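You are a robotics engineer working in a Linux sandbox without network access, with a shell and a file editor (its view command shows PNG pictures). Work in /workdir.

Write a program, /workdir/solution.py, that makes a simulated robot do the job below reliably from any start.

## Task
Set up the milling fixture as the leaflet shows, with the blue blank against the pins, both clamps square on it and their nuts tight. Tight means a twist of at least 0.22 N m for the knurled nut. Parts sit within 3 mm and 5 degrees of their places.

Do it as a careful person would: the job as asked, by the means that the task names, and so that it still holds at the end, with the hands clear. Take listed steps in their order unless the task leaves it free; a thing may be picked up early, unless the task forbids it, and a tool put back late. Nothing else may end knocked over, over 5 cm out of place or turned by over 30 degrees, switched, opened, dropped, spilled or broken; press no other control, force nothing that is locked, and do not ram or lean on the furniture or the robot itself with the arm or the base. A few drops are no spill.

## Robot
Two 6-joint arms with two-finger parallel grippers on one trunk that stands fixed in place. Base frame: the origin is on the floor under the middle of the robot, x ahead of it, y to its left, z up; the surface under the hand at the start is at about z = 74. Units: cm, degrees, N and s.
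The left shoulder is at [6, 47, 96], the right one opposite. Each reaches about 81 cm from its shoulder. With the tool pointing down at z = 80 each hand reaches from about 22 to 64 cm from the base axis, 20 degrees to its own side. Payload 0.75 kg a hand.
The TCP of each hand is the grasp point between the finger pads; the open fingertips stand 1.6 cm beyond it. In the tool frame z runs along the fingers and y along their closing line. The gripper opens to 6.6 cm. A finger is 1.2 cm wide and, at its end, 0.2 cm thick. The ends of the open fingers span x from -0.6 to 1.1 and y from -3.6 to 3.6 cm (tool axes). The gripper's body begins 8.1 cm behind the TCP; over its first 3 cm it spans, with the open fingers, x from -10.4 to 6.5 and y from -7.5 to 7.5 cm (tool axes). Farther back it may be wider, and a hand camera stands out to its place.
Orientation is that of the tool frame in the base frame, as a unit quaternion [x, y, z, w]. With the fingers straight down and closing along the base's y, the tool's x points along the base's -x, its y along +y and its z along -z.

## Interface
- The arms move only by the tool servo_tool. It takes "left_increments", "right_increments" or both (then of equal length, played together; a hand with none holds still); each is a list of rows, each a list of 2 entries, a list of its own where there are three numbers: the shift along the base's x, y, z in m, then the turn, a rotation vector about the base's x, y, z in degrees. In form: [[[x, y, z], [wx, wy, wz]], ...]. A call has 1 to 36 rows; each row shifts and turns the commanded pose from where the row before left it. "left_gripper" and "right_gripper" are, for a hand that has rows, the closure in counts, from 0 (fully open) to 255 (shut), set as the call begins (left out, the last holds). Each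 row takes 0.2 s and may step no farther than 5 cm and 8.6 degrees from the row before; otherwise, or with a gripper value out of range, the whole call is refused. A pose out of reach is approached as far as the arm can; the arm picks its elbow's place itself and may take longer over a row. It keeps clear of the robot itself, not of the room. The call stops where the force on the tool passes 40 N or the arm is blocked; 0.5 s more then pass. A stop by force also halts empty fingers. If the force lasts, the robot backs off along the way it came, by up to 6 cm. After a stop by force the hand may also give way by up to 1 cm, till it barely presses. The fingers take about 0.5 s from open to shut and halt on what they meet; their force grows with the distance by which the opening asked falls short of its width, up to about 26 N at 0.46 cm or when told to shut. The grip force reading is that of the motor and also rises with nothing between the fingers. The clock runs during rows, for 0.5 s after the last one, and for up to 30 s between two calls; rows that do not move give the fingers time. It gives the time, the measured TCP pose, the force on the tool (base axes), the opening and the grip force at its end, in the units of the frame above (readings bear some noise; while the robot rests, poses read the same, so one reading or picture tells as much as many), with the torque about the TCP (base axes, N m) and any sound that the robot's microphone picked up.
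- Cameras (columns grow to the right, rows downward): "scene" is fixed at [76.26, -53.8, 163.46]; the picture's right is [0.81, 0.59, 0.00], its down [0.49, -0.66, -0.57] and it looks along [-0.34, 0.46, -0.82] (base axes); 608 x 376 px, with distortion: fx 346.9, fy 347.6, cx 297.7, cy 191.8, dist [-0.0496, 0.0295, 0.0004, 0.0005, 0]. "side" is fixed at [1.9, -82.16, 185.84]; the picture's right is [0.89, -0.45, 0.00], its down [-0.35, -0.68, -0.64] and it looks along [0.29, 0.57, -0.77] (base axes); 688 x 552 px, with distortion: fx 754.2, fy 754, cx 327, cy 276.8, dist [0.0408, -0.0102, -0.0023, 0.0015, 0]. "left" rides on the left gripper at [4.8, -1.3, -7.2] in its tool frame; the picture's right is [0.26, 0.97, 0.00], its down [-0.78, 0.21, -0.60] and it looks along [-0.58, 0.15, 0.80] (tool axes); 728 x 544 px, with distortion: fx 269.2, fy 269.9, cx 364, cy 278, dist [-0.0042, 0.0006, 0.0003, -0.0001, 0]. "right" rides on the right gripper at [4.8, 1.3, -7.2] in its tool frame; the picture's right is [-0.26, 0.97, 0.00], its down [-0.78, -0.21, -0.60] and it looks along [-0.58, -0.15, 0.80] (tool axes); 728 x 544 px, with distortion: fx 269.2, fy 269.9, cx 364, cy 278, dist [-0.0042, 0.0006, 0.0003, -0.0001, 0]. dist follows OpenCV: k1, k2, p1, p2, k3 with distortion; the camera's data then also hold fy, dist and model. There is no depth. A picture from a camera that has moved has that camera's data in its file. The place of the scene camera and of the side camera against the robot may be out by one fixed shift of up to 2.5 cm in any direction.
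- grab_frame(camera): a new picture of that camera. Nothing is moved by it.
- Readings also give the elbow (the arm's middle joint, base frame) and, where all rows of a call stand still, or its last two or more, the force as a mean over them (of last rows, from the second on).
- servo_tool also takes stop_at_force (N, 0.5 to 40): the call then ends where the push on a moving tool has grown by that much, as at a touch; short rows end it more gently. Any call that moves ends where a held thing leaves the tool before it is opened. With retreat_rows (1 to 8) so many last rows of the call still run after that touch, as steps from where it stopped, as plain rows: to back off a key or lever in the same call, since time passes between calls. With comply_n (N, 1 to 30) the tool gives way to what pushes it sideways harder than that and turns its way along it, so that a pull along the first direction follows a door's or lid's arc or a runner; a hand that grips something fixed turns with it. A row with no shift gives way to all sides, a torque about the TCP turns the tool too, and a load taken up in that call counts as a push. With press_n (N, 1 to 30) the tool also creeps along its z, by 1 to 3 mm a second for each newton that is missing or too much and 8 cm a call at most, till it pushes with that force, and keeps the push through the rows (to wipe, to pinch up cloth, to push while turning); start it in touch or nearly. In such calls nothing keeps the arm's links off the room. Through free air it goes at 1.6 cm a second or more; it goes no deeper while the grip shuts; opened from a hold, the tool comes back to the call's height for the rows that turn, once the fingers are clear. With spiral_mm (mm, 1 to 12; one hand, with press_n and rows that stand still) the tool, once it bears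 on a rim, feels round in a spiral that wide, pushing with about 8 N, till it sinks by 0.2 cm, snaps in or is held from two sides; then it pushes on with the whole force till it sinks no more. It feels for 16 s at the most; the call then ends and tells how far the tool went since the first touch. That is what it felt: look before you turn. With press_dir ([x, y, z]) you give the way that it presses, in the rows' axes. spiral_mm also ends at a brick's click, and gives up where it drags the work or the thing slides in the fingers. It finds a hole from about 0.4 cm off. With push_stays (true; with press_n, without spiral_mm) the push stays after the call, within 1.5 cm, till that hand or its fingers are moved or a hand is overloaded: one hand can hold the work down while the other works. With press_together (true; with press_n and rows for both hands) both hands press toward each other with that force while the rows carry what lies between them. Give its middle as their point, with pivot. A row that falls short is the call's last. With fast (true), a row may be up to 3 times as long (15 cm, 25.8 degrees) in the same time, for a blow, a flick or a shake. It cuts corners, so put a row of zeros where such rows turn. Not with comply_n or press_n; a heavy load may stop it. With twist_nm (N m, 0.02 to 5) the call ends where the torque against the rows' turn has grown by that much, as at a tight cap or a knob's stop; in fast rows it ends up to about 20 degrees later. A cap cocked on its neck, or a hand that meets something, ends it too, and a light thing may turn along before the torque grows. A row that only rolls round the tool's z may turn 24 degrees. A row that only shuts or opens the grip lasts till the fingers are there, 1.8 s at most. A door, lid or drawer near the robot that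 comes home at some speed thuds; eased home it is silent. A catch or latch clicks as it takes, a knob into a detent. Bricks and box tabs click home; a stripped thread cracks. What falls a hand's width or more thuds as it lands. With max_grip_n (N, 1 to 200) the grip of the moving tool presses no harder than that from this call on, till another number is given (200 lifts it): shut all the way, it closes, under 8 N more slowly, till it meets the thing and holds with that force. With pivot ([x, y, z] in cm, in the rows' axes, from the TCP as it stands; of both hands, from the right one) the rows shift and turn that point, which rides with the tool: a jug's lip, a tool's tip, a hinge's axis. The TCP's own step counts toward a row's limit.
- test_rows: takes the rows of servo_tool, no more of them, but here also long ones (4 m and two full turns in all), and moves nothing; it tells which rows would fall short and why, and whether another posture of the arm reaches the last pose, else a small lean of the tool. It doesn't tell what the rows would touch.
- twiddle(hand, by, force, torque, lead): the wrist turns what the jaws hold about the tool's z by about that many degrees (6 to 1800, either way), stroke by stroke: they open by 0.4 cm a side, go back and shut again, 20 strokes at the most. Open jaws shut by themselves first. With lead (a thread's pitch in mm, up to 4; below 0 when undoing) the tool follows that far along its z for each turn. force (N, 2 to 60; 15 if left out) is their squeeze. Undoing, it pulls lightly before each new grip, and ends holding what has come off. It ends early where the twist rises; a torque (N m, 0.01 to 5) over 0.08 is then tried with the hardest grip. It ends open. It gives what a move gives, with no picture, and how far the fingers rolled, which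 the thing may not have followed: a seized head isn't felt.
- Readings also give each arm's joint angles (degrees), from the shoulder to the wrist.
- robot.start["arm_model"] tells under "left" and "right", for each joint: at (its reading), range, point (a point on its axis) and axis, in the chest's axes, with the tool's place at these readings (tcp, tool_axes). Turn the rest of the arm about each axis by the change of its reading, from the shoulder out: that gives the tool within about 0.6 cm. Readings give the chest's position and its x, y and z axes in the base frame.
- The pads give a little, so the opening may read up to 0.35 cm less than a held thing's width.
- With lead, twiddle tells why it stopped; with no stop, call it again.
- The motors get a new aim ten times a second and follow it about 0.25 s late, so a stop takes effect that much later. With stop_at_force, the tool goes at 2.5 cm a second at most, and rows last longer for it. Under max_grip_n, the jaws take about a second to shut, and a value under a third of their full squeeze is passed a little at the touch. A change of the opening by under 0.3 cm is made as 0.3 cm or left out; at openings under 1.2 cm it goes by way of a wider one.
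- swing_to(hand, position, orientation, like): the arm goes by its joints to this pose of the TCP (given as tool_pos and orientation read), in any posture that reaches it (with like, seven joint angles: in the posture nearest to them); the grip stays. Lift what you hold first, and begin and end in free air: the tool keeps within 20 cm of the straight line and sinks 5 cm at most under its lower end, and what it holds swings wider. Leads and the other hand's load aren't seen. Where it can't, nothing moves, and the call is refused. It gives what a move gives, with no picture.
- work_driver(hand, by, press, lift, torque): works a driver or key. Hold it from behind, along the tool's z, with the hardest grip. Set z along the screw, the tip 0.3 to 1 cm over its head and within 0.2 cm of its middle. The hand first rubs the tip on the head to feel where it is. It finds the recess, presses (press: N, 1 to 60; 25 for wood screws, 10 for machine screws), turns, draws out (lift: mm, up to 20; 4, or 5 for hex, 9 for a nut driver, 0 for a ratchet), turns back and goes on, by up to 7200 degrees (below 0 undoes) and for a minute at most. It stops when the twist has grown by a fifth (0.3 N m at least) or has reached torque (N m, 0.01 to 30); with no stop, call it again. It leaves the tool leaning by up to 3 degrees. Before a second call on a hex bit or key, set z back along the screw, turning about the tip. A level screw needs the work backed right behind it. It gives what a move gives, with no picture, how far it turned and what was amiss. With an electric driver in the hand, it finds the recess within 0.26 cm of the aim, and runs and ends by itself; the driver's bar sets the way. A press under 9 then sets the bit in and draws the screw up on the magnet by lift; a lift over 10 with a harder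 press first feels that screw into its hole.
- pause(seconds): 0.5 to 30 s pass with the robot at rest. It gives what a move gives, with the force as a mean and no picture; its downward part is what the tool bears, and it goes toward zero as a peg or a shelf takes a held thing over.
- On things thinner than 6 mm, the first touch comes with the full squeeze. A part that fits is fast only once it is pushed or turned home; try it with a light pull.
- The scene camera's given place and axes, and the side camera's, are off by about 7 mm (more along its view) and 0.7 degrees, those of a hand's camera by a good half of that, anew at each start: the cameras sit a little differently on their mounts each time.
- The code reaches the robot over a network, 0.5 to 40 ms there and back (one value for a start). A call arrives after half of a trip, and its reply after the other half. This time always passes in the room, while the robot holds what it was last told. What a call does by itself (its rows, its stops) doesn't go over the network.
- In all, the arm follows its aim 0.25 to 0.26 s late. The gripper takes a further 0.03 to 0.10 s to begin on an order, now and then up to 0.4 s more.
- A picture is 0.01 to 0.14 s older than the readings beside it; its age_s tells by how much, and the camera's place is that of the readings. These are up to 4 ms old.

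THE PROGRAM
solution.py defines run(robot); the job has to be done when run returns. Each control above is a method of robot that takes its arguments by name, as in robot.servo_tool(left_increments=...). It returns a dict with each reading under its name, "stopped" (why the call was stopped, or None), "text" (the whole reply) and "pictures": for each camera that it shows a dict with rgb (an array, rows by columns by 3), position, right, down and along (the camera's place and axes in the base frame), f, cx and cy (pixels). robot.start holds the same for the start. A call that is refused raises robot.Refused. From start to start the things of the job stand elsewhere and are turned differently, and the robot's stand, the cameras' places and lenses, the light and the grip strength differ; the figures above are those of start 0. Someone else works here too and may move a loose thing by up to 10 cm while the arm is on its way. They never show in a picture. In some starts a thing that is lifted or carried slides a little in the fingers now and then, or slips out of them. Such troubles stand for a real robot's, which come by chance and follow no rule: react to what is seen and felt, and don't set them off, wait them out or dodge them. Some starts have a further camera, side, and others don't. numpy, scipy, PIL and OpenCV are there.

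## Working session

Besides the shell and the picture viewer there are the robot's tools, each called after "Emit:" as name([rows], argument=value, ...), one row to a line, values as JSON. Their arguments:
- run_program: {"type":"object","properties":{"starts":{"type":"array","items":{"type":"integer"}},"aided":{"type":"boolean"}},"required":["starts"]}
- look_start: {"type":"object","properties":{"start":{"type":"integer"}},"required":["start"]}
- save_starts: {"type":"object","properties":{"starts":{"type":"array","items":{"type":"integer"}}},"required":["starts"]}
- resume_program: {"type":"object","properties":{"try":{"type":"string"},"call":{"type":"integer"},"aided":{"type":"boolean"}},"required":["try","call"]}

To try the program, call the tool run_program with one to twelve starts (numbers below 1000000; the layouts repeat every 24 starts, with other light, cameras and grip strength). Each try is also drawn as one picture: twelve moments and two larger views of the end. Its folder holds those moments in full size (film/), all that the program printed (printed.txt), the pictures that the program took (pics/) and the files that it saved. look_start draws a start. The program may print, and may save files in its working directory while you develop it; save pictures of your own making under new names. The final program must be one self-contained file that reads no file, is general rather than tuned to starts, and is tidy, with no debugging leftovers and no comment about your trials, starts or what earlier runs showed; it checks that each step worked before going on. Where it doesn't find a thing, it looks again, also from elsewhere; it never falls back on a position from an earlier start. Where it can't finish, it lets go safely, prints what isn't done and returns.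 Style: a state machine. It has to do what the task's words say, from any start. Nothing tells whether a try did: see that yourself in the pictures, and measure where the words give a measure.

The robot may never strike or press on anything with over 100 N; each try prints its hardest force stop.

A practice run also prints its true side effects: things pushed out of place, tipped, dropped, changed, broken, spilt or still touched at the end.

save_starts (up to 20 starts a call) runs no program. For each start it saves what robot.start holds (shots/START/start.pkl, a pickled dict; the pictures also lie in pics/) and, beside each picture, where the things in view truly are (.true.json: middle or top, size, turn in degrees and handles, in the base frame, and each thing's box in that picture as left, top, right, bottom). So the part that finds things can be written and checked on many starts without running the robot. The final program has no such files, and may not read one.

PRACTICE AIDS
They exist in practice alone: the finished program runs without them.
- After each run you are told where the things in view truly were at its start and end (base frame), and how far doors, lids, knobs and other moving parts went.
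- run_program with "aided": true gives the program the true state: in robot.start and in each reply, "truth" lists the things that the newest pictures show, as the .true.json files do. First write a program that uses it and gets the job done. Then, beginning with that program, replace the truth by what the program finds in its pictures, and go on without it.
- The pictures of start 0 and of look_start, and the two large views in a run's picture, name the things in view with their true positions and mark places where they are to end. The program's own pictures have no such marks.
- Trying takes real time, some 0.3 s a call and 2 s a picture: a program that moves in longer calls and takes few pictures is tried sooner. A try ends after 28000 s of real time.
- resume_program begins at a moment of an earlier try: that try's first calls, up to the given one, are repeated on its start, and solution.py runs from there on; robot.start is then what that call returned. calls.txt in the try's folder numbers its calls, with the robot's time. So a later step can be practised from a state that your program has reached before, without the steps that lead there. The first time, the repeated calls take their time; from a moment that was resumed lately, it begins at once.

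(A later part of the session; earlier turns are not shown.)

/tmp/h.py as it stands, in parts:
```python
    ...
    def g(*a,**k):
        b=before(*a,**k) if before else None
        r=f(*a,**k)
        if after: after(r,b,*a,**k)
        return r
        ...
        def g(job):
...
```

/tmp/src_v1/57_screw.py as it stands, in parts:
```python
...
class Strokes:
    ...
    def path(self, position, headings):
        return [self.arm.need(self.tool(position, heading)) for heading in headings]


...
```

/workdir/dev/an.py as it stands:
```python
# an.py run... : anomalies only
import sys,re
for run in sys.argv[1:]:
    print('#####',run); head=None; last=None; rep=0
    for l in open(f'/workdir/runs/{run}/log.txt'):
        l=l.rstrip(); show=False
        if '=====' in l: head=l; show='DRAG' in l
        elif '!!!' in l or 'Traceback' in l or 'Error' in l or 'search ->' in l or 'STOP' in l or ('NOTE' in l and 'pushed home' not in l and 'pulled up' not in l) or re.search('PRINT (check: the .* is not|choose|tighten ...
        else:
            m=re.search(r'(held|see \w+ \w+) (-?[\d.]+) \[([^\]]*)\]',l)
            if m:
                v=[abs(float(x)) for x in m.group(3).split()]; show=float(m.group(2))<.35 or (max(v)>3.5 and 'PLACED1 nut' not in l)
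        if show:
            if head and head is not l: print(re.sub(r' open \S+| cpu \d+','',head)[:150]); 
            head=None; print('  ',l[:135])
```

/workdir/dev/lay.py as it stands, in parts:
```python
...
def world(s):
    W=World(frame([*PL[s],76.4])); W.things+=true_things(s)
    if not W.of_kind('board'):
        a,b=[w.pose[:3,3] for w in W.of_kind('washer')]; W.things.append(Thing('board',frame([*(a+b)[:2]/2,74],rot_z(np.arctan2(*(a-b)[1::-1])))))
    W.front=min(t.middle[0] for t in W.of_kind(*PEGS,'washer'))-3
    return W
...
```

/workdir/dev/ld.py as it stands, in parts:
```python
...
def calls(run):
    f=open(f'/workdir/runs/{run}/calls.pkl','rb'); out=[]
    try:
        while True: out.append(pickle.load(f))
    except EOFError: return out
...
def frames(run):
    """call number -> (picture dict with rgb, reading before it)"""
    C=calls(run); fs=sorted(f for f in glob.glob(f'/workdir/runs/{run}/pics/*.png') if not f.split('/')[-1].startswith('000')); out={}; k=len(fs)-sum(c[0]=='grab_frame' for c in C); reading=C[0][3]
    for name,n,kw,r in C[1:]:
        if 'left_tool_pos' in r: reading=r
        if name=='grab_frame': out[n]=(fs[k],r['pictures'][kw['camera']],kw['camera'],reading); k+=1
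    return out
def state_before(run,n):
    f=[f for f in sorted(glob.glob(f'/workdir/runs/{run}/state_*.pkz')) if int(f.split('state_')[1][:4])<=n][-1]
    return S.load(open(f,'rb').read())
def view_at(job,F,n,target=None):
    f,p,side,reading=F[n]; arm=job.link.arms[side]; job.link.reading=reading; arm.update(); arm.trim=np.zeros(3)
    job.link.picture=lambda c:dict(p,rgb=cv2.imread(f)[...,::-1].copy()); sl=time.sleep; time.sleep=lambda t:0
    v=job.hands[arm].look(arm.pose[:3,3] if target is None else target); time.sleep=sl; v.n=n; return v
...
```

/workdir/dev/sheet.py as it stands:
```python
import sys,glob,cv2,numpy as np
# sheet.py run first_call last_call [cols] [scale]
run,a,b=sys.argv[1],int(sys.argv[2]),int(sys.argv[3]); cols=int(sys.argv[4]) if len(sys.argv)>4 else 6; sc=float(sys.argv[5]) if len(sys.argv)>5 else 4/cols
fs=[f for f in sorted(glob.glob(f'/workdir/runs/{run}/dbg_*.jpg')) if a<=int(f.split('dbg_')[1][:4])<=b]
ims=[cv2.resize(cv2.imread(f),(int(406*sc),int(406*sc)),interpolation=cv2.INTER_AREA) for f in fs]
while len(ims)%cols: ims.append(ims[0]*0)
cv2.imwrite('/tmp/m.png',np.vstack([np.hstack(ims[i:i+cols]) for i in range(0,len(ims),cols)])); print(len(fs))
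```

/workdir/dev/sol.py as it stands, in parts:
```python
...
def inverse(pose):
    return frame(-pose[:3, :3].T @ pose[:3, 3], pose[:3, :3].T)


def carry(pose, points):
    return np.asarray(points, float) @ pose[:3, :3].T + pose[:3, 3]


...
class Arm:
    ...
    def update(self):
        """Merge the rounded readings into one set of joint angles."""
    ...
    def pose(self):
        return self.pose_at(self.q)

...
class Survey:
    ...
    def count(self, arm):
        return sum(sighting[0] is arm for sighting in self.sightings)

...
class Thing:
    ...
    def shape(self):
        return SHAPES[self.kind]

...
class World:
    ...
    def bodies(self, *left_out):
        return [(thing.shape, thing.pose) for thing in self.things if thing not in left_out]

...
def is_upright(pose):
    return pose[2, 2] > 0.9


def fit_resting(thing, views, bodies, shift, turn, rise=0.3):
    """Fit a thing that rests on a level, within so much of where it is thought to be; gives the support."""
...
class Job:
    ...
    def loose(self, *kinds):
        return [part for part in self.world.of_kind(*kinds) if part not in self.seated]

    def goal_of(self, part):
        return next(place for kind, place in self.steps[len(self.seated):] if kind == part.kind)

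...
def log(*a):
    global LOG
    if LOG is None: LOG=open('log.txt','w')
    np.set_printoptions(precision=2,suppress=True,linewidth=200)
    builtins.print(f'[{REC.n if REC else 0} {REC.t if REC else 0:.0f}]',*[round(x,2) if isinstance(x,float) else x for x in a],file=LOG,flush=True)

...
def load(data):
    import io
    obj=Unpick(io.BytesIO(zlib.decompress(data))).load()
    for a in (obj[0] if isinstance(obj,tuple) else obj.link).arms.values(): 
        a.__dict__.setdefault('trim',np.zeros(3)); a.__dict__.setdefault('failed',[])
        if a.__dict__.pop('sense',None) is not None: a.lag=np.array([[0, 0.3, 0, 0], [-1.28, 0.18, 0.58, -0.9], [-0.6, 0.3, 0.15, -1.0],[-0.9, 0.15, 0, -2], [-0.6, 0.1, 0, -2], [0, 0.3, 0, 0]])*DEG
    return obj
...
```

View /tmp/m.png

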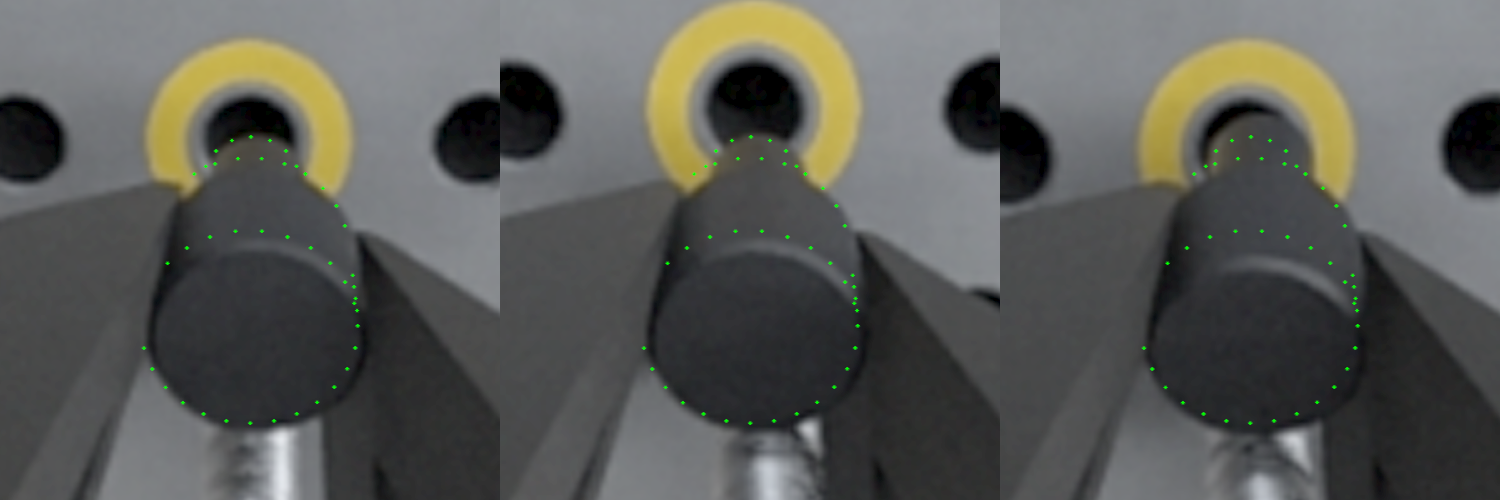

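```bash
cd /workdir; cat > dev/ds.py <<'EOF'
import sys,re,os; sys.path.insert(0,'/workdir/dev')
from ld import *
def build(run):
    L=open(f'/workdir/runs/{run}/log.txt').read().splitlines(); F=frames(run); C={c[1]:c for c in calls(run)}; out=[]; cur=None
    for l in L:
        m=re.match(r'\[(\d+) \d+\] (.*)',l)
        if not m: continue
        n,t=int(m.group(1)),m.group(2).strip()
        if t.startswith('====='):
            cur=None; h=re.match(r'===== (\d+) (\w+) \[([^\]]*)\] (\w+)',t)
            if not h: continue
            job=state_before(run,n); mid=np.array(h.group(3).split(),float); part=min(job.loose(h.group(2)),key=lambda p:np.linalg.norm(p.middle-mid))
            cur=dict(run=run,n=n,kind=part.kind,side=h.group(4),head=t,views=[],lines=[],relay='RELAY' in t); arm=job.link.arms[h.group(4)]; g=None; entered=False
        elif cur is None: continue
        elif t.startswith('see PICK'):
            v=view_at(job,F,n,part.middle); fit_resting(part,[v],job.world.bodies(part),.9,min(.25,.8/part.shape.radius)); trim=arm.trim.copy()
        elif t.startswith('took'):
            job.link.reading=C[n][3]; arm.update(); arm.trim=trim; g=inverse(arm.pose)@part.pose; g[1,3]-=carry(g,part.shape.middle)[1]; cur['grasp']=g; cur['upright']=is_upright(part.pose)
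            cur['bodies']=[(t.kind,t.pose) for t in job.world.things if t is not part]; cur['place']=job.goal_of(part); cur['plate']=job.world.plate
            if 'rough' not in t: out.append(cur)
        elif t.startswith('held') and g is not None and n in F:
            v=view_at(job,F,n,cur['place'].pose[:3,3]); v.arm=None; v.line=t; cur['views'].append(v)
        if cur is not None: cur['lines'].append(t)
    return out
if __name__=='__main__':
    for run in sys.argv[1:]:
        D=build(run); S.REC=type('R',(),{'n':0})()
        for d in D:
            d['place']=d['place'].__dict__
            d['views']=[{k:v for k,v in v.__dict__.items() if k not in('fingers','field','colours')} for v in d['views']]
        pickle.dump(D,open(f'/tmp/ds_{run}.pkl','wb')); print(run,len(D))
EOF
(python3 dev/ds.py 030_start{44..51} & python3 dev/ds.py 026_start{36..43}; wait) 2>&1 | tail -20; du -sh /tmp/ds_* | tail -2; df -h /tmp | tail -1
```

```text
026_start36 18
026_start37 17
026_start38 17
026_start39 2
026_start40 7
026_start41 17
026_start42 16
026_start43 7
030_start44 20
030_start45 18
030_start46 24
030_start47 21
030_start48 15
030_start49 28
030_start50 18
030_start51 3
41M	/tmp/ds_030_start50.pkl
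13M	/tmp/ds_030_start51.pkl
/dev/vda        252G  5.8G   76G   8% /
```

```bash
cd /workdir; python3 dev/an.py 030_start46 030_start47 030_start49 | cut -c1-150 | head -120
```

```text
##### 030_start46
[127 194] ===== 3 pin [43.53 16.73 75.89] left cost 0.1 pick [43.68 16.58 77.54] h-45 l10 drop [47.48  7.49 78.84] h-45 l10 
   [136 213]  held 0.21 [ 1.1  0.2 12.1] [-0.5  0.9  0.1] trim [ 0.2 -0.   0. ] w 1.26 [0.47]
   [217 324] ===== DRAG blank [ 66.6  -29.35  74.54] right 1.17 [ 66.72 -29.31  76.96] h16 l25 [-5.76 -1.68  0.  ]
   [229 347] search -> CHOOSE [50.29 -0.38 76.35] [('blank', 61.0, -30.8, 74.5)]
[259 395] ===== 9 clamp [33.86 -6.02 74.49] left cost 0.4 pick [33.86 -5.94 75.94] h-90 l30 drop [52.43  3.6  80.8 ] h-0 l30 
   [266 410] !!! TROUBLE place stopped in row 4 (left hand): the held thing left the tool; the commanded pose is now the measured one
   [276 426] search -> CHOOSE [50.29 -0.38 76.35] [('clamp', 63.6, -16.5, 74.5), ('clamp', 34.4, -6.0, 74.6)]
[352 532] ===== 13 nut [ 51.62 -23.29  74.79] right cost 0.6 pick [ 51.29 -23.21  76.26] h-15 l35 drop [51.07  3.37 83.15] h45 l35 
   [378 559] !!! TROUBLE place stopped in row 4 (right hand): the force on the tool passed its limit at 40 N (the readings are from after 
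   [381 561]  held 0.54 [-1.7  0.1  4.4] [ 0.  -0.6 -0.1] trim [0. 0. 0.] w 2.85
   [382 563] !!! TROUBLE place stopped in row 3 (right hand): the held thing left the tool; the commanded pose is now the measured one
   [432 630]  NOTE on top plate [] cpu 2
   [439 644]  NOTE on top stand [] cpu 1
   [439 644] search -> CHOOSE [50.29 -0.38 76.35] [('nut', 56.8, -44.5, 74.7)]
[439 644] ===== 13 nut [ 56.81 -44.49  74.74] right cost 0.6 pick [ 56.57 -44.73  76.21] h45 l35 drop [51.02  3.44 83.15] h30 l35 
   [474 688] !!! TROUBLE place the nut did not go in
   [498 714]  held 0.62 [ 0.7  0.1 -4.1] [0.  0.7 0. ] trim [0. 0. 0.] w 2.92
   [506 721] !!! TROUBLE place the nut did not go in
   [513 733]  NOTE set down [33.93 -1.32 79.43] h59 l-1
   [519 742] search -> CHOOSE [50.29 -0.38 76.35] [('nut', 33.2, -2.6, 74.7)]
[519 742] ===== 13 nut [33.15 -2.65 74.74] left cost 0.1 pick [33.17 -2.68 76.17] h-60 l18 drop [51.34  3.58 83.11] h-45 l18 
   [554 783] !!! TROUBLE place the nut did not go in
   [586 811] !!! TROUBLE place the nut did not go in
   [618 840] !!! TROUBLE place the nut did not go in
[629 853] ===== 13 nut [33.92 -5.92 74.85] left cost 0.2 pick [33.94 -5.95 76.29] h-60 l18 drop [51.35  3.6  83.11] h-15 l18 
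   [663 888] !!! TROUBLE place the nut did not go in
   [669 898]  NOTE set down [33.88 -0.81 79.35] h-60 l-1
   [676 912] search -> CHOOSE [50.29 -0.38 76.35] [('nut', 33.4, 0.1, 74.7)]
[676 912] ===== 13 nut [33.44  0.12 74.7 ] left cost 0.3 pick [33.46  0.09 76.14] h-60 l18 drop [51.32  3.57 83.11] h-75 l18 
   [712 955] !!! TROUBLE place the nut did not go in
[723 967] ===== 13 nut [36.34 -3.24 74.93] left cost 0.3 pick [36.26 -3.15 76.39] h-45 l25 drop [51.2   3.61 83.15] h-0 l25 
   [758 1003]  held 0.50 [-0.8 -0.2 -3.7] [ 0.1  1.8 -0. ] trim [ 0.   0.1 -0.2] w 2.92
   [759 1004] !!! TROUBLE place the nut did not go in
   [791 1035] !!! TROUBLE place the nut did not go in
   [798 1046]  NOTE set down [33.68 -0.54 78.57] h-60 l-2
   [805 1060] search -> CHOOSE [50.29 -0.38 76.35] [('nut', 33.3, 0.2, 74.8)]
[805 1060] ===== 13 nut [33.3   0.23 74.77] left cost 0.4 pick [33.3   0.35 76.23] h-90 l25 drop [51.31  3.72 83.15] h-90 l25 
   [842 1101] !!! TROUBLE place the nut did not go in
   [874 1132] !!! TROUBLE place the nut did not go in
   [906 1164] !!! TROUBLE place the nut did not go in
[917 1178] ===== 13 nut [38.96 -6.01 74.81] left cost 0.5 pick [38.67 -5.84 76.28] h-30 l35 drop [51.02  3.78 83.15] h-30 l35 
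   [953 1217] !!! TROUBLE place the nut did not go in
   [959 1228]  NOTE set down [33.86 -0.62 79.17] h-60 l-1
   [966 1242] search -> CHOOSE [50.29 -0.38 76.35] [('nut', 33.3, 0.7, 74.7)]
[966 1242] ===== 13 nut [33.25  0.68 74.73] left cost 0.7 pick [33.34  1.01 76.2 ] h-105 l35 drop [51.22  3.94 83.15] h-75 l35 
   [1001 1282] !!! TROUBLE place the nut did not go in
   [1032 1316]  held 0.58 [-4.3 -0.1 -1.3] [-0.2 -3.   0.3] trim [ 0.1  0.5 -0.2] w 2.7
   [1033 1317] !!! TROUBLE place the nut did not go in
   [1037 1321] !!! TROUBLE place stopped in row 5 (left hand): the force on the tool passed its limit at 40 N (the readings are from after
   [1042 1330]  NOTE set down [33.82 -0.78 78.41] h-60 l-1
##### 030_start47
[187 269] ===== 7 post [68.98 19.75 76.03] left cost 5.9 pick [68.59 20.14 77.65] h-45 l45 drop [59.52  1.03 78.94] h-15 l45 
   [218 338] !!! TROUBLE place the post did not go in
   [225 350]  NOTE set down [38.96 -0.79 79.97] h-55 l-0
   [232 364] search -> CHOOSE [55.07  4.9  76.4 ] [('post', 38.9, -0.7, 74.7)]
   [249 394] ===== DRAG blank [ 73.66 -23.81  74.58] right 17.52 [ 74.18 -30.04  76.96] h14 l42 [-3.53 -4.85  0.  ]
   [261 420] search -> CHOOSE [55.07  4.9  76.4 ] [('blank', 71.2, -27.3, 74.6)]
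   [261 420] ===== DRAG blank [ 71.24 -27.33  74.55] right 2.52 [ 71.2  -33.55  76.98] h12 l32 [-8.55  2.81  0.  ]
   [273 443] search -> CHOOSE [55.07  4.9  76.4 ] [('blank', 65.7, -25.1, 74.6)]
[373 600] ===== 11 washer [ 49.16 -21.89  75.93] right cost 7.5 pick [ 49.41 -22.8   77.22] h105 l50 drop [55.41  8.23 81.99] h45 l50 
   [388 641]  held 0.69 [-3.9  0.1  1.6] [ 0.1  5.5 -0.1] trim [0. 0. 0.] w 2.05
[423 708] ===== 13 nut [39.04 -0.88 74.71] left cost 0.1 pick [39.07 -0.91 76.15] h-45 l18 drop [56.11  8.88 83.16] h-30 l18 
   [458 747] !!! TROUBLE place the nut did not go in
##### 030_start49
[135 209] ===== 3 pin [52.86 16.1  75.81] left cost 0.1 pick [52.9  16.08 77.53] h-30 l18 drop [52.36  7.48 78.87] h-46 l18 
   [143 222]  held 0.32 [ 1.2 -0.  -0.2] [ 0.1  0.6 -0. ] trim [ 0.4 -0.4  0. ] w 1.24 [0.32]
[182 275] ===== 6 post [68.52 13.15 75.95] left cost 5.9 pick [68.14 13.37 77.59] h-30 l40 drop [59.87  3.56 78.88] h-16 l40 
   [214 341] !!! TROUBLE place the post did not go in
   [260 426] ===== DRAG blank [ 70.27 -41.02  74.52] right 1.31 [ 68.85 -47.03  76.94] h-0 l25 [-5.97 -0.56  0.  ]
   [272 451] search -> CHOOSE [55.26 -0.52 76.31] [('blank', 66.0, -41.7, 74.4)]
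[272 451] ===== 8 blank [ 66.02 -41.69  74.39] right cost 6.3 pick [ 66.33 -41.19  75.84] h58 l35 drop [52.87 -0.11 79.55] h89 l35 
   [296 487]  see PLACED3 blank 0.84 [3.6 0.6 0. ] -0.4
   [296 487] !!! TROUBLE check the blank does not sit in its place
[298 489] ===== 8 blank [53.22 -0.64 78.11] right cost 10.3 pick [53.23 -0.05 79.55] h89 l35 drop [52.87 -0.11 79.55] h89 l35 
   [315 510]  see PLACED1 blank 0.90 [5.1 0.5 0. ] -0.6
   [321 521]  see PLACED3 blank 0.85 [5.2 0.8 0. ] -0.6
   [321 521] !!! TROUBLE check the blank does not sit in its place
[323 523] ===== 8 blank [53.38 -0.61 78.11] right cost 10.5 pick [53.4  -0.02 79.55] h89 l35 drop [52.87 -0.11 79.55] h89 l35 
   [344 548]  see PLACED1 blank 0.89 [4.3 0.4 0. ] -0.5
   [350 558]  see PLACED3 blank 0.84 [4.5 1.  0. ] -0.5
   [350 558] !!! TROUBLE check the blank does not sit in its place
[352 560] ===== 8 blank [53.31 -0.59 78.11] right cost 10.4 pick [53.32 -0.   79.55] h89 l35 drop [52.87 -0.11 79.55] h89 l35 
   [372 584]  see PLACED1 blank 0.90 [5.  0.5 0. ] -0.2
   [378 594]  see PLACED3 blank 0.84 [5.1 1.  0. ] -0.2
   [378 594] !!! TROUBLE check the blank does not sit in its place
[380 597] ===== 8 blank [53.37 -0.6  78.11] right cost 10.4 pick [53.38 -0.01 79.55] h89 l35 drop [52.87 -0.11 79.55] h89 l35 
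   [400 620]  see PLACED1 blank 0.91 [5.1 0.7 0. ] -0.3
   [406 630]  see PLACED3 blank 0.85 [5.2 0.9 0. ] -0.3
   [406 630] !!! TROUBLE check the blank does not sit in its place
[408 633] ===== 8 blank [53.38 -0.61 78.11] right cost 10.5 pick [53.39 -0.01 79.55] h89 l35 drop [52.87 -0.11 79.55] h89 l35 
   [425 654]  see PLACED1 blank 0.90 [3.8 0.6 0. ] -0.5
   [431 664]  see PLACED3 blank 0.84 [4. 1. 0.] -0.5
   [431 664] !!! TROUBLE check the blank does not sit in its place
[433 667] ===== 8 blank [53.26 -0.6  78.11] right cost 10.3 pick [53.27 -0.01 79.55] h89 l35 drop [52.87 -0.11 79.55] h89 l35 
   [452 689]  see PLACED1 blank 0.90 [4.6 0.5 0. ] -0.6
   [458 699]  see PLACED3 blank 0.84 [4.8 0.9 0. ] -0.6
   [458 699] !!! TROUBLE check the blank does not sit in its place
[460 702] ===== 8 blank [53.34 -0.61 78.11] right cost 10.3 pick [53.35 -0.01 79.55] h89 l35 drop [52.87 -0.11 79.55] h89 l35 
   [477 723]  see PLACED1 blank 0.89 [3.6 0.4 0. ] -0.7
   [483 733]  see PLACED3 blank 0.84 [3.7 1.1 0. ] -0.6
   [483 733] !!! TROUBLE check the blank does not sit in its place
[485 735] ===== 8 blank [53.23 -0.59 78.11] right cost 10.1 pick [53.24 -0.   79.55] h89 l35 drop [52.87 -0.11 79.55] h89 l35 
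   [502 757]  see PLACED1 blank 0.88 [4.1 0.6 0. ] -0.2
   [508 767]  see PLACED3 blank 0.84 [4.3 1.1 0. ] -0.2
   [508 767] !!! TROUBLE check the blank does not sit in its place
[510 769] ===== 8 blank [53.29 -0.59 78.11] right cost 10.3 pick [53.3   0.   79.55] h89 l35 drop [52.87 -0.11 79.55] h89 l35 
   [527 790]  see PLACED1 blank 0.90 [5.1 0.5 0. ] -0.5
   [533 800]  see PLACED3 blank 0.84 [5.1 1.  0. ] -0.6
   [533 800] !!! TROUBLE check the blank does not sit in its place
[535 803] ===== 8 blank [53.37 -0.6  78.11] right cost 10.4 pick [53.39 -0.01 79.55] h89 l35 drop [52.87 -0.11 79.55] h89 l35 
   [553 824]  see PLACED1 blank 0.89 [4.8 0.5 0. ] -0.6
   [559 835]  see PLACED3 blank 0.85 [4.9 0.9 0. ] -0.6
   [559 835] !!! TROUBLE check the blank does not sit in its place
[591 882] ===== 9 clamp [38.97 -6.05 74.48] left cost 1.7 pick [38.97 -5.6  75.87] h-90 l45 drop [57.05  3.46 80.7 ] h-1 l45 
   [594 892]  see PICK clamp 0.04 [-6.9  0.1  0. ] 2.1 trim [0. 0. 0.]
   [601 906] search -> CHOOSE [55.26 -0.52 76.31] [('clamp', 59.1, -31.5, 74.6), ('clamp', 45.3, 0.6, 74.4)]
   [601 906] ===== DRAG clamp [45.29  0.56 74.44] left 1.5 [45.38  0.27 76.87] h-50 l25 [-2.9   0.76  0.  ]
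   [614 934] search -> CHOOSE [55.26 -0.52 76.31] [('clamp', 59.1, -31.5, 74.6), ('clamp', 43.1, 1.2, 74.5)]
```

```bash
cd /workdir; awk -F'[][ ]' '$2>=352 && $2<=384 || $2>=439 && $2<=475' runs/030_start46/log.txt | cut -c1-150; python3 dev/sheet.py 030_start46 352 470 6
```

```text
[352 532]  see PLACED1 washer 0.59 [-0.  -0.3  0.2] 0.0
[352 532] ===== 13 nut [ 51.62 -23.29  74.79] right cost 0.6 open 4.4/4.1 pick [ 51.29 -23.21  76.26] h-15 l35 drop [51.07  3.37 83.15] h45 l35  cpu 0
[354 536]  see PICK nut 0.66 [ 1.6  0.  -0.8] 0.0 trim [0. 0. 0.]
[356 538]  took [-0.1 -0.2 -0.1] w 2.89
[359 544]  held 0.47 [-0.1 -0.1 -0.6] [ 0.1  0.7 -0. ] trim [0. 0. 0.] w 2.89 
[360 545]  aligned [-0.1 -0.  -1.5] [-0.   0.3  0. ] F [-1.5 -2.1 -0.2]
[361 547]  brought [ 0.1 -0.5  4. ] [ 0.1  0.2 -0. ] F [-6.3 -7.1  4.2]
[362 547]  held 0.51 [-1.1  0.   1.4] [ 0.1  0.4 -0.1] trim [0. 0. 0.] w 2.85 
[364 548]  held 0.52 [-0.2  0.   0.5] [ 0.  -0.3 -0. ] trim [0. 0. 0.] w 2.85 
[366 550]  aligned [-0.9  0.4  0.2] [-0.1  0.3 -0. ] F [-5.9 -7.4 -0.1]
[367 551]  brought [0.4 0.1 4.1] [0.2 0.2 0. ] F [-4.9 -4.7  5.4]
[368 551]  held 0.55 [-1.2 -0.   1.6] [ 0.   0.3 -0. ] trim [0. 0. 0.] w 2.85 
[370 552]  held 0.48 [-0.   0.   0.2] [ 0.1 -0.2 -0.1] trim [0. 0. 0.] w 2.85 
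[371 553]  aligned [0.3 0.1 1.2] [ 0.4 -0.1 -0. ] F [ 5.4  5.9 -1.6]
[372 555]  brought [0.5 0.2 3.3] [ 0.2 -0.  -0. ] F [-4.7 -5.   2.6]
[373 555]  held 0.55 [-1.6 -0.   1.3] [ 0.   0.5 -0. ] trim [0. 0. 0.] w 2.85 
[375 556]  held 0.53 [-0.1 -0.   0.3] [ 0.  -0.4 -0. ] trim [0. 0. 0.] w 2.85 
[377 558]  aligned [ 1.1 -0.1 -0.1] [ 0.  -0.1  0. ] F [ 6.5  6.8 -3.1]
[378 559] !!! TROUBLE place stopped in row 4 (right hand): the force on the tool passed its limit at 40 N (the readings are from after the stop); the 
[378 559] PRINT place: stopped in row 4 (right hand): the force on the tool passed its limit at 40 N (the readings are from after the stop); the comma
[381 561]  held 0.54 [-1.7  0.1  4.4] [ 0.  -0.6 -0.1] trim [0. 0. 0.] w 2.85 
[381 561] recover -> PLACE
[382 563] !!! TROUBLE place stopped in row 3 (right hand): the held thing left the tool; the commanded pose is now the measured one
[382 563] PRINT place: stopped in row 3 (right hand): the held thing left the tool; the commanded pose is now the measured one
[439 644]  NOTE on top stand [] cpu 1
[439 644] search -> CHOOSE [50.29 -0.38 76.35] [('nut', 56.8, -44.5, 74.7)]
[439 644] ===== 13 nut [ 56.81 -44.49  74.74] right cost 0.6 open 4.4/4.1 pick [ 56.57 -44.73  76.21] h45 l35 drop [51.02  3.44 83.15] h30 l35  cpu 0
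[442 653]  see PICK nut 0.62 [0.9 0.6 0.2] 0.0 trim [0. 0. 0.]
[444 656]  took [-1.4 -0.2 -0.4] w 2.92
[447 663]  held 0.51 [-0.1 -0.1  0.1] [ 0.1  0.9 -0.1] trim [0.3 0.2 0.4] w 2.92 
[450 666]  aligned [1.1 3.5 7.5] [ 0.8 -0.6  0. ] F [-1.5 -2.   6.8]
[451 668]  brought [ 3.5  5.8 20.6] [ 1.6 -1.5 -0. ] F [-3.  -2.  12.3]
[452 668]  held 0.47 [ 0.1 -0.  -0.5] [ 0.3  2.8 -0.2] trim [-0.3  0.1  0.4] w 2.92 
[454 669]  held 0.45 [ 0.  -0.   0.1] [ 0.2  0.7 -0.2] trim [0.  0.1 0.4] w 2.92 
[457 672]  aligned [1.  3.5 7.8] [ 0.7 -0.8  0. ] F [ 1.  -0.4  4.2]
[458 674]  brought [ 2.8  5.8 20.8] [ 1.5 -1.5 -0. ] F [-5.9 -6.  13.1]
[459 674]  held 0.47 [-0.   0.1 -0.4] [ 0.2  2.7 -0.2] trim [-0.3 -0.1  0.3] w 2.92 
[461 675]  held 0.47 [0. 0. 0.] [ 0.2  0.2 -0.2] trim [0.4 0.5 0.4] w 2.92 
[464 679]  aligned [1.5 2.7 8. ] [ 0.6 -0.8 -0. ] F [-1.6 -3.1  4.6]
[465 681]  brought [ 3.3  5.4 21.1] [ 1.6 -1.6  0. ] F [-6.9 -6.7 13.7]
[466 681]  held 0.50 [ 0.5  0.1 -1.2] [ 0.2  3.1 -0.1] trim [0.4 0.5 0.4] w 2.92 
[468 682]  held 0.50 [-0.3 -0.1  0.5] [ 0.1  0.3 -0.1] trim [0.4 0.5 0.4] w 2.92 
[471 685]  aligned [1.2 2.9 7.9] [ 0.6 -0.3  0. ] F [-3.  -2.9  5. ]
[472 687]  brought [ 3.7  5.7 21.1] [ 1.6 -1.5  0. ] F [-3.2 -4.8 12.8]
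[473 687]  held 0.46 [ 0.5  0.2 -1. ] [ 0.1  2.9 -0.1] trim [0.4 0.5 0.4] w 2.92 
[474 688] !!! TROUBLE place the nut did not go in
[474 688] PRINT place: the nut did not go in
18
```

View /tmp/m.png

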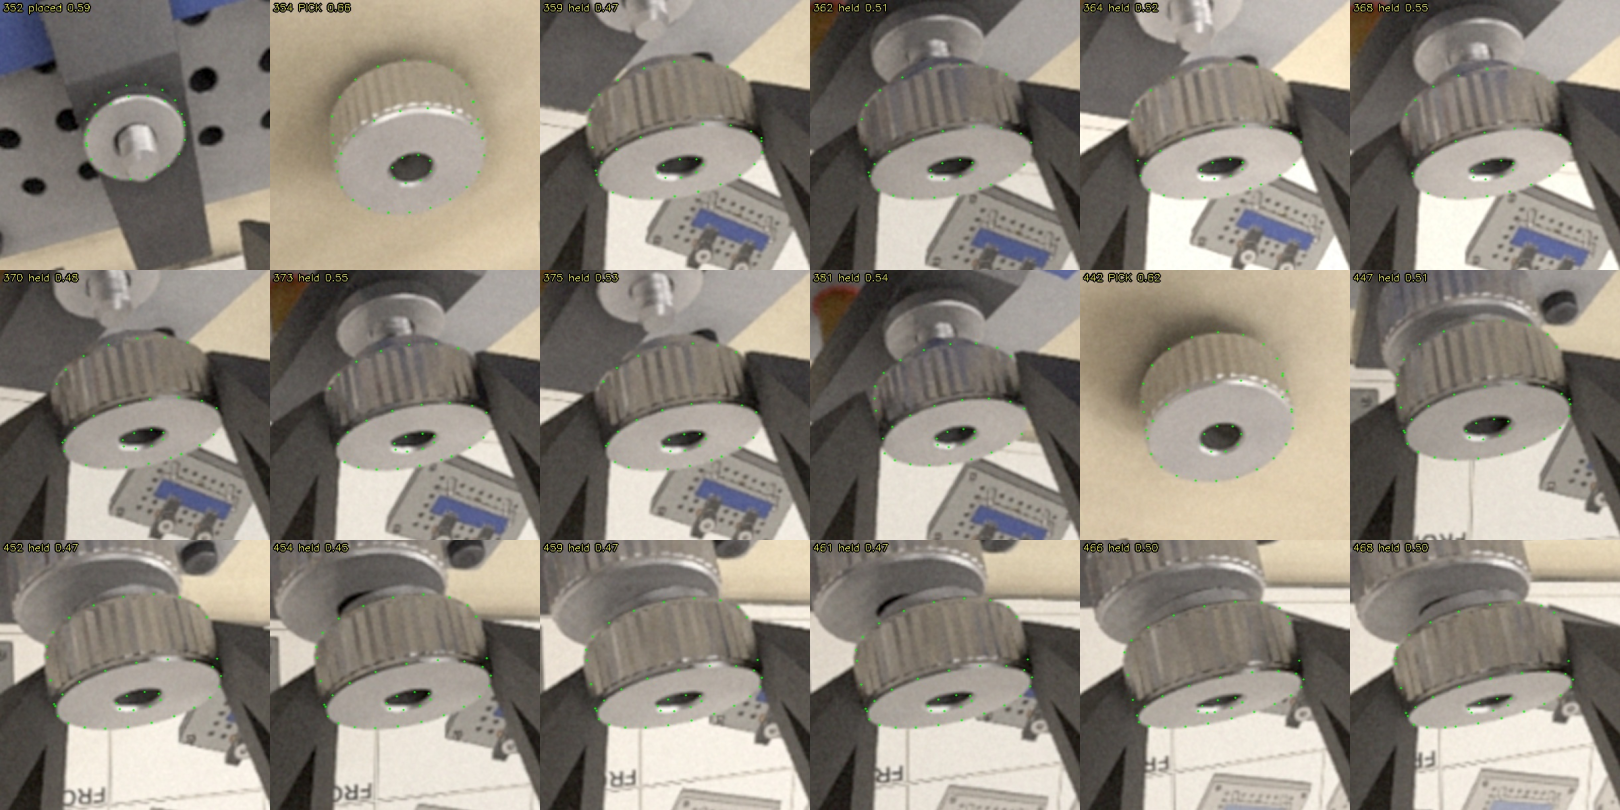

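```bash
cd /workdir; cat > dev/t40.py <<'EOF'
import pickle,glob,re,sys
for f in sorted(glob.glob('/tmp/ds_*.pkl')):
    for d in pickle.load(open(f,'rb')):
        if d['kind']=='nut' and not d['relay'] and not (d['run']=='030_start46' and d['n']>400):
            L=d['lines']; s=''
            for i,l in enumerate(L):
                if l.startswith('brought'): s+='\n      '+re.sub(r' +',' ',l.split('] ')[0]+'] '+L[i+1].split(' w ')[0])
                if l.startswith('entered'): s+=' OK '+l.split('] ')[0][8:]; 
                if l.startswith('see PLACED'): s+=' '+l[15:]; break
            print(d['run'][-2:],d['n'],d['side'],d['head'].split('] ')[-1][:9],s[6:] if s.count('\n')==1 else s)
EOF
python3 dev/t40.py | cut -c1-200
```

```text
36 349 right h60 l45    brought [0.8 0.7 4.1] held 0.55 [ 0.1 0.1 -0.1] [ 0. 1. -0.] trim [0. 0. 0.] OK [0.6 0.5 7.6  0.53 [-0.   0.   7.5] 0.0
36 474 right h45 l30    brought [ 0.5 -0.3 4.2] held 0.59 [-0.4 0. 0.6] [ 0.1 1.7 -0.1] trim [ 0.1 0.1 -0. ] OK [0.8 0.2 7.5  0.60 [-0.   0.1  7.5] 0.0
37 335 right h60 l45    brought [ 0.5 -0. 4.5] held 0.51 [-0.2 -0.1 0.4] [-0. 0.6 0. ] trim [0. 0. 0.] OK [0.7 0.2 7.8  0.53 [ 0.  -0.1  7.8] 0.0
37 477 right h60 l25   
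      brought [-1.1 1.4 4.7] held 0.57 [-0.1 -0.1 0.1] [ 0.1 0.2 -0. ] trim [-0.1 0.2 -0.1]
      brought [-0.6 1.7 4.8] held 0.56 [-0. -0. -0.] [ 0.1 -0. -0. ] trim [-0.1 0. -0. ]
      brought [1.9 1.2 3.9] held 0.53 [ 0.8 -0.1 0.1] [ 0.2 0.6 -0.1] trim [ 0.1 0.1 -0.1]
      brought [ 0.4 -0.1 3.8] held 0.51 [-0.3 0. 0.1] [ 0.1 1.2 -0.1] trim [ 0.1 0.1 -0. ] OK [ 0.9 -0.2  7.5  0.57 [-0.  0.  7.] 0.0
38 368 right h45 l25    brought [-0. 0.1 3.2] held 0.64 [-1.3 0.1 0.5] [ 0.2 0.5 -0.1] trim [-0.2 0.5 -0.1] OK [0.8 1.  6.8  0.60 [-0. -0.  7.] 0.0
38 562 right h45 l10    brought [ 0. -0.6 3.4] held 0.65 [-0.4 0.2 -0.4] [ 0. -2.5 -0. ] trim [ 0.1 0.2 -0.1] OK [0.5 0.2 7.5  0.63 [-0.   0.1  7.4] 0.0
41 346 right h44 l40    brought [ 0.8 -1. 3.6] held 0.54 [-1.7 0.3 -0.3] [ 0.1 5.9 -0.1] trim [0. 0. 0.] OK [ 0.4 -1.   8.7  0.48 [ 0.1 -0.3  7.8] 0.0
41 503 right h44 l25    brought [-0.1 -0.3 3.9] held 0.60 [-1.1 0.1 0.9] [ 0.2 0.5 -0.1] trim [-0.3 0.4 0.5] OK [0.8 0.6 7.   0.65 [-0.1 -0.   6.7] 0.0
42 336 right h45 l10   
      brought [ 0.5 -0.2 4. ] held 0.55 [-0.5 -0.1 0.4] [-0.1 -3.7 0. ] trim [ 0.2 0. -0.1]
      brought [0.9 0.7 3.7] held 0.52 [ 0.2 0.1 -0.1] [ 0. -3.2 -0. ] trim [-0.1 0.2 0.1]
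      brought [ 0.3 -0.1 3.6] held 0.51 [-0.2 0.1 -0.1] [ 0. -3.1 -0. ] trim [0.1 0.2 0.1] OK [0.8 0.8 7.4  0.65 [-0.1  0.   7.6] 0.0
42 484 right h45 l0  c  brought [0.1 0.3 4.4] held 0.50 [-0.3 0.1 -0.1] [-0.1 -3.7 -0. ] trim [-0.2 -0.2 -0.1] OK [0.3 0.7 7.9  0.63 [-0.1  0.1  7.6] 0.0
44 371 right h45 l0  c  brought [ 0.6 -0.2 4.1] held 0.57 [-0.2 0. -0. ] [-0.1 -2.7 -0. ] trim [ 0. -0.2 0.2] OK [0.7 0.3 7.8  0.62 [-0.   0.1  7.8] 0.0
44 499 right h45 l0  c  brought [-0.2 -0.8 3.9] held 0.55 [-0.9 0.1 -0.3] [-0. -2.5 -0. ] trim [-0.3 0. 0. ] OK [0.3 0.4 7.9  0.64 [-0.   0.2  8.4] 0.0
45 349 right h61 l45    brought [ 0. -0.8 4.9] held 0.52 [-1.1 0. 1.7] [ 0. 0.3 -0. ] trim [0. 0. 0.] OK [0.9 0.9 8.   0.53 [ 0.  -0.   7.6] 0.0
45 503 right h61 l30    brought [0.4 0.3 5. ] held 0.59 [-0.7 -0.2 1.1] [0. 1.2 0. ] trim [-0.6 0.1 0.1] OK [0.6 0.9 7.9  0.56 [-0.  -0.1  7.1] 0.0
46 352 right h45 l35   
      brought [ 0.1 -0.5 4. ] held 0.51 [-1.1 0. 1.4] [ 0.1 0.4 -0.1] trim [0. 0. 0.]
      brought [0.4 0.1 4.1] held 0.55 [-1.2 -0. 1.6] [ 0. 0.3 -0. ] trim [0. 0. 0.]
      brought [0.5 0.2 3.3] held 0.55 [-1.6 -0. 1.3] [ 0. 0.5 -0. ] trim [0. 0. 0.]
47 423 left h-30 l18  
      brought [ 1.1 -0.7 3.2] held 0.56 [-0.8 0.1 0.5] [ 0.1 -1.6 -0. ] trim [-0.4 -0.4 -0. ]
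      brought [ 2.6 -2.6 8.2] held 0.56 [-0.2 0. 0.3] [ 0. -0.5 -0. ] trim [-0.5 -0.5 0. ]
      brought [ 1.6 -0.4 3. ] held 0.57 [-0.7 -0. 0.3] [-0.1 -1.6 0. ] trim [-0.5 -0.2 0.2]
      brought [ 0.9 -0.8 3.4] held 0.59 [-0.7 -0. 0.3] [-0.1 -1. 0. ] trim [-0.3 -0.2 0.1]
      brought [ 0.4 -0.1 2.5] see CHECK nut 0.64 [-0.7 -0.2 0.7] 0.0 trim [0. 0. 0.]
47 468 left h-45 l18  
      brought [ 1. -0.9 3.9] held 0.62 [-0.3 0. 0.5] [-0. -0.6 0. ] trim [-0.1 -0.2 -0.2]
      brought [ 1.2 -0.7 3.6] held 0.57 [-0.1 -0. 0.1] [ 0. -1.1 -0. ] trim [-0.2 -0.2 -0.1]
      brought [ 1. -0.8 3.7] held 0.59 [ 0. -0. 0.] [ 0.1 -2.3 -0. ] trim [-0.1 0. -0.2] OK [ 1.  -0.8  7.3  0.69 [-0.   0.1  7.4] 0.0
47 687 right h45 l35    brought [1.3 0.8 3.8] held 0.49 [ 0.1 0. -0. ] [ 0.1 1.6 -0.1] trim [-0. 0.1 0. ] OK [1.  0.6 7.3  0.55 [-0.  -0.1  7.4] 0.0
48 312 right h-0 l0  c  brought [ 0.7 -0.2 3.4] held 0.58 [ 0.6 0.1 -0.8] [ 0. -2.5 0. ] trim [ 0.1 -0.4 -0.1] OK [ 0.5 -0.3  7.8  0.72 [0.  0.  7.7] 0.0
48 447 right h30 l0  c  brought [ 0.4 -0.4 3.4] held 0.60 [-0.3 0. -0.1] [-0. -2.6 -0. ] trim [ 0.1 -0.2 0. ] OK [ 1.  -0.1  7.2  0.58 [0.  0.1 7.5] 0.0
49 682 right h44 l40    brought [ 0.6 -0.1 4.3] held 0.51 [-0.6 0.1 0.7] [ 0. 1.1 -0. ] trim [0. 0. 0.] OK [1.  0.5 7.6  0.49 [-0.   0.   7.9] 0.0
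49 895 right h44 l25    brought [0.9 0.2 4.6] held 0.55 [ 0.7 -0.1 0.5] [ 0. 2.8 -0. ] trim [-0.2 0.4 0.2] OK [0.3 0.1 7.6  0.57 [-0.  -0.1  7.6] 0.0
50 336 right h60 l45   
      brought [0.5 0.9 4.2] held 0.54 [-0.3 0.1 0.5] [ 0.1 0.6 -0.1] trim [0. 0. 0.]
      brought [0.2 0.7 4.4] held 0.53 [ 0.1 0.1 -0.2] [ 0. 0.5 -0. ] trim [0. 0. 0.] OK [0.  0.5 8.   0.53 [-0.   0.   7.6] 0.0
50 480 right h60 l30    brought [0.5 0.6 4.1] held 0.57 [ 0.1 -0. -0.3] [ 0.1 1.5 -0.1] trim [-0.5 0.4 0.2] OK [-0.2  0.3  7.8  0.60 [0.  0.  7.5] 0.0
```

```bash
cd /workdir; awk -F'[][ ]' '$2>=187 && $2<=249' runs/030_start47/log.txt | cut -c1-150;  awk -F'[][ ]' '$2>=182 && $2<=240' runs/030_start49/log.txt | cut -c1-150; python3 dev/sheet.py 030_start47 188 222 6
```

```text
[187 269]  see PLACED1 post 0.74 [0.1 0.  0.6] 0.0
[187 269] ===== 7 post [68.98 19.75 76.03] left cost 5.9 open 2.8/2.5 pick [68.59 20.14 77.65] h-45 l45 drop [59.52  1.03 78.94] h-15 l45  cpu 2
[189 275]  see PICK post 0.80 [-0.  -0.1  0.1] 0.0 trim [0. 0. 0.]
[191 278]  took [-0.9  0.2  1.2] w 1.24
[193 284]  at [-2.9 -0.9 -3.7]
[194 284]  held 0.62 [-0.6 -0.1  0.3] [-0.   1.6  0. ] trim [ 0.1  0.  -0.6] w 1.24 
[195 286]  aligned [ 0.2 -0.2 -0.4] [ 0.   0.2 -0. ] F [ 7.6 -8.8 -3.1]
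[196 287]  brought [ 3.1 -3.  11.3] [-0.7 -0.9 -0. ] F [-3.9  4.3  8. ]
[198 288]  held 0.68 [ 0.1 -0.  -0.1] [-0.1  0.3  0.1] trim [ 0.1 -0.  -0.6] w 1.24 
[200 290]  aligned [-0.2  0.1  0.4] [ 0.1  0.1 -0. ] F [-6.6  7.5  1.3]
[201 291]  brought [ 4.2 -3.8 11.2] [-0.8 -1.2 -0. ] F [-3.7  4.1  6.5]
[203 292]  held 0.67 [ 0.1 -0.  -0.1] [-0.1  0.2  0.1] trim [ 0.4  0.1 -0.7] w 1.24 
[206 295]  aligned [ 0.1 -1.   0. ] [-0.1 -0.2  0. ] F [ 5.5 -5.7 -2.7]
[207 296]  brought [ 2.3 -5.5  9.7] [-1.  -0.6  0. ] F [-5.2  3.8  3.5]
[208 313]  press [ 0.2 -0.3 -4.2] None
[211 315]  held 0.65 [-0.6 -0.  -0.1] [-0.1  0.7  0.1] trim [ 0.3  0.1 -0.7] w 1.24 
[214 318]  aligned [-0.1 -1.8  1.8] [-0.4 -0.2  0. ] F [-3.1  3.4  1.9]
[215 320]  brought [ 1.  -6.   6.1] [-0.8 -0.6 -0. ] F [-3.9  2.7  3.7]
[216 337]  press [ 0.7  0.2 -0.2] None
[218 338] !!! TROUBLE place the post did not go in
[218 338] PRINT place: the post did not go in
[221 340]  held 0.74 [-0.2  0.2  1.6] [ 0.2  6.4 -0.3] trim [ 0.3  0.1 -0.7] w 1.27 
[225 350]  NOTE set down [38.96 -0.79 79.97] h-55 l-0
[225 350] recover -> SEARCH
[232 364] search -> CHOOSE [55.07  4.9  76.4 ] [('post', 38.9, -0.7, 74.7)]
[232 364] ===== 7 post [38.86 -0.67 74.66] right cost 10.5 open 2.8/2.1 pick [39.48 -1.57 75.93] h125 l40 drop [59.42 -0.21 78.41] h-120 l-50  cpu 2
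[234 372]  see PICK post 0.80 [-1.3  0.6 -0.4] 1.3 trim [0. 0. 0.]
[236 375]  took [ 0.1 -0.9 -0.3] w 1.24
[240 385]  held 0.63 [-0.7 -0.2  0.3] [-0.1 -1.9 -0.2] trim [-0.1 -0.  -0.4] w 1.24 
[243 389]  aligned [-0.6  1.1 -0.7] [-0.  -0.1  0. ] F [-0.2  0.2 -3.4]
[244 390]  brought [ 0.1  0.3 -0.5] [ 0.2 -0.3  0. ] F [-5.4 -2.3  3.2]
[245 390]  held 0.70 [-0.3 -0.1  0.5] [-0.1 -0.1 -0.1] trim [-0.2  0.1 -0.2] w 1.24 
[246 392]  brought [-0.3  0.9  1.6] [ 0.5  0.1 -0. ] F [-3.4 -2.2  1.8]
[246 392]  entered [-0.3  0.9  5.1] [ 0.5  0.1 -0. ] F [-3.4 -2.2  1.8]
[249 394]  see PLACED1 post 0.64 [-0.   0.   1.1] 0.0
[249 394] ===== DRAG blank [ 73.66 -23.81  74.58] right 17.52 [ 74.18 -30.04  76.96] h14 l42 [-3.53 -4.85  0.  ]
[182 275]  see PLACED1 pin 0.49 [-0.  -0.   0.6] 0.0
[182 275] ===== 6 post [68.52 13.15 75.95] left cost 5.9 open 2.8/2.5 pick [68.14 13.37 77.59] h-30 l40 drop [59.87  3.56 78.88] h-16 l40  cpu 0
[184 279]  see PICK post 0.77 [ 0.3 -0.4 -0.8] 0.0 trim [0. 0. 0.]
[188 284]  took [-0.7 -0.5  0.4] w 1.24
[191 289]  held 0.79 [-2.3 -0.1 -0.5] [-0.1  0.5  0.1] trim [ 0.1 -0.2 -0.3] w 1.24 
[192 290]  aligned [-0.1 -0.5 -1.6] [-0.1  0.   0. ] F [ 7.7 -7.2 -2.8]
[193 292]  brought [ 3.1 -3.3  7.2] [-0.7 -0.5  0. ] F [-1.7  1.3  5.3]
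[195 292]  held 0.80 [-0.  -0.  -0.1] [-0.  -0.6  0. ] trim [ 0.5 -0.1 -0.1] w 1.24 
[198 295]  aligned [-0.3 -0.9 -3.4] [-0.  0. -0.] F [ 6.8 -5.7 -3.6]
[199 296]  brought [ 2.2 -3.4  8.5] [-1.  -0.8 -0. ] F [-1.   1.8  6.1]
[201 297]  held 0.75 [ 0.1 -0.  -0.1] [-0. -0.  0.] trim [ 0.3 -0.2 -0.1] w 1.24 
[204 300]  aligned [-0.2 -1.3 -1. ] [-0.2 -0.2  0. ] F [ 3.9 -3.7 -3. ]
[205 301]  brought [ 2.5 -4.3  7.6] [-0.9 -0.7 -0. ] F [-4.6  4.1  3.5]
[206 318]  press [-4.1 -1.3 -1.2] None
[209 320]  held 0.82 [-0.   0.1 -0. ] [-0.  -0.1  0. ] trim [ 0.3 -0.1 -0.1] w 1.24 
[210 322]  aligned [-0.4  0.2 -2.3] [ 0.1 -0.1  0. ] F [-5.1  4.2  1.3]
[211 323]  brought [ 3.3 -2.9  7. ] [-0.6 -0.8  0. ] F [-4.8  4.4  4.5]
[212 340]  press [13.4  4.  -0.6] None
[214 341] !!! TROUBLE place the post did not go in
[214 341] PRINT place: the post did not go in
[217 344]  held 0.75 [ 0.4 -0.1 -0.4] [-0.   1.6  0. ] trim [ 0.3 -0.1 -0.1] w 1.24 
[217 344] recover -> PLACE
[219 349]  held 0.77 [ 0.1 -0.1  0.5] [ 0.   0.8 -0. ] trim [ 0.5  0.2 -0. ] w 1.24 
[221 351]  aligned [ 0.  -0.7 -1.9] [-0.1  0.1  0. ] F [ 8.1 -5.9 -3. ]
[222 352]  brought [-0.5 -0.2 -1.9] [0.1 0.2 0. ] F [-4.  1.  3.]
[223 352]  held 0.65 [-0.2  0.2  0.2] [ 0.  -0.9 -0. ] trim [ 0.5 -0.  -0.7] w 1.24 
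[223 352]  entered [-0.  -0.9  6. ] [-0.7 -0.2 -0. ] F [-4.  1.  3.]
[226 356]  see PLACED1 post 0.64 [-0.1 -0.1  0.4] 0.0
[226 356] ===== 7 post [65.52 25.38 75.86] left cost 10.0 open 2.8/2.8 pick [65.3  25.44 77.53] h-15 l30 drop [50.05 -0.42 78.56] h-16 l30 RELAY cpu 4
[228 363]  see PICK post 0.79 [-0.  -0.1  0.1] 0.0 trim [0. 0. 0.]
[230 366]  took [0.2 0.4 1.1] w 1.26
[233 372]  held 0.74 [-0.3 -0.  -0.4] [-0.2  2.5  0.1] trim [ 0.3 -0.2 -0.3] w 1.26 
[236 376]  aligned [ 0.8 -0.5  0.5] [ 0.1  0.1 -0. ] F [ 4.1 -5.9 -3.5]
[237 377]  brought [-0.6 -0.1  0.8] [ 0.1 -0.   0. ] F [-0.4  0.5  0.7]
[238 377]  held 0.74 [-0.3 -0.   0.3] [ 0.  -1.1 -0. ] trim [ 0.3 -0.3 -0.2] w 1.26 
[239 378]  brought [ 0.4 -0.4  0.3] [ 0.  -0.1  0. ] F [-4.5  5.8  0. ]
[239 378]  entered [ 0.4 -0.4  3.8] [ 0.  -0.1  0. ] F [-4.5  5.8  0. ]
6
```

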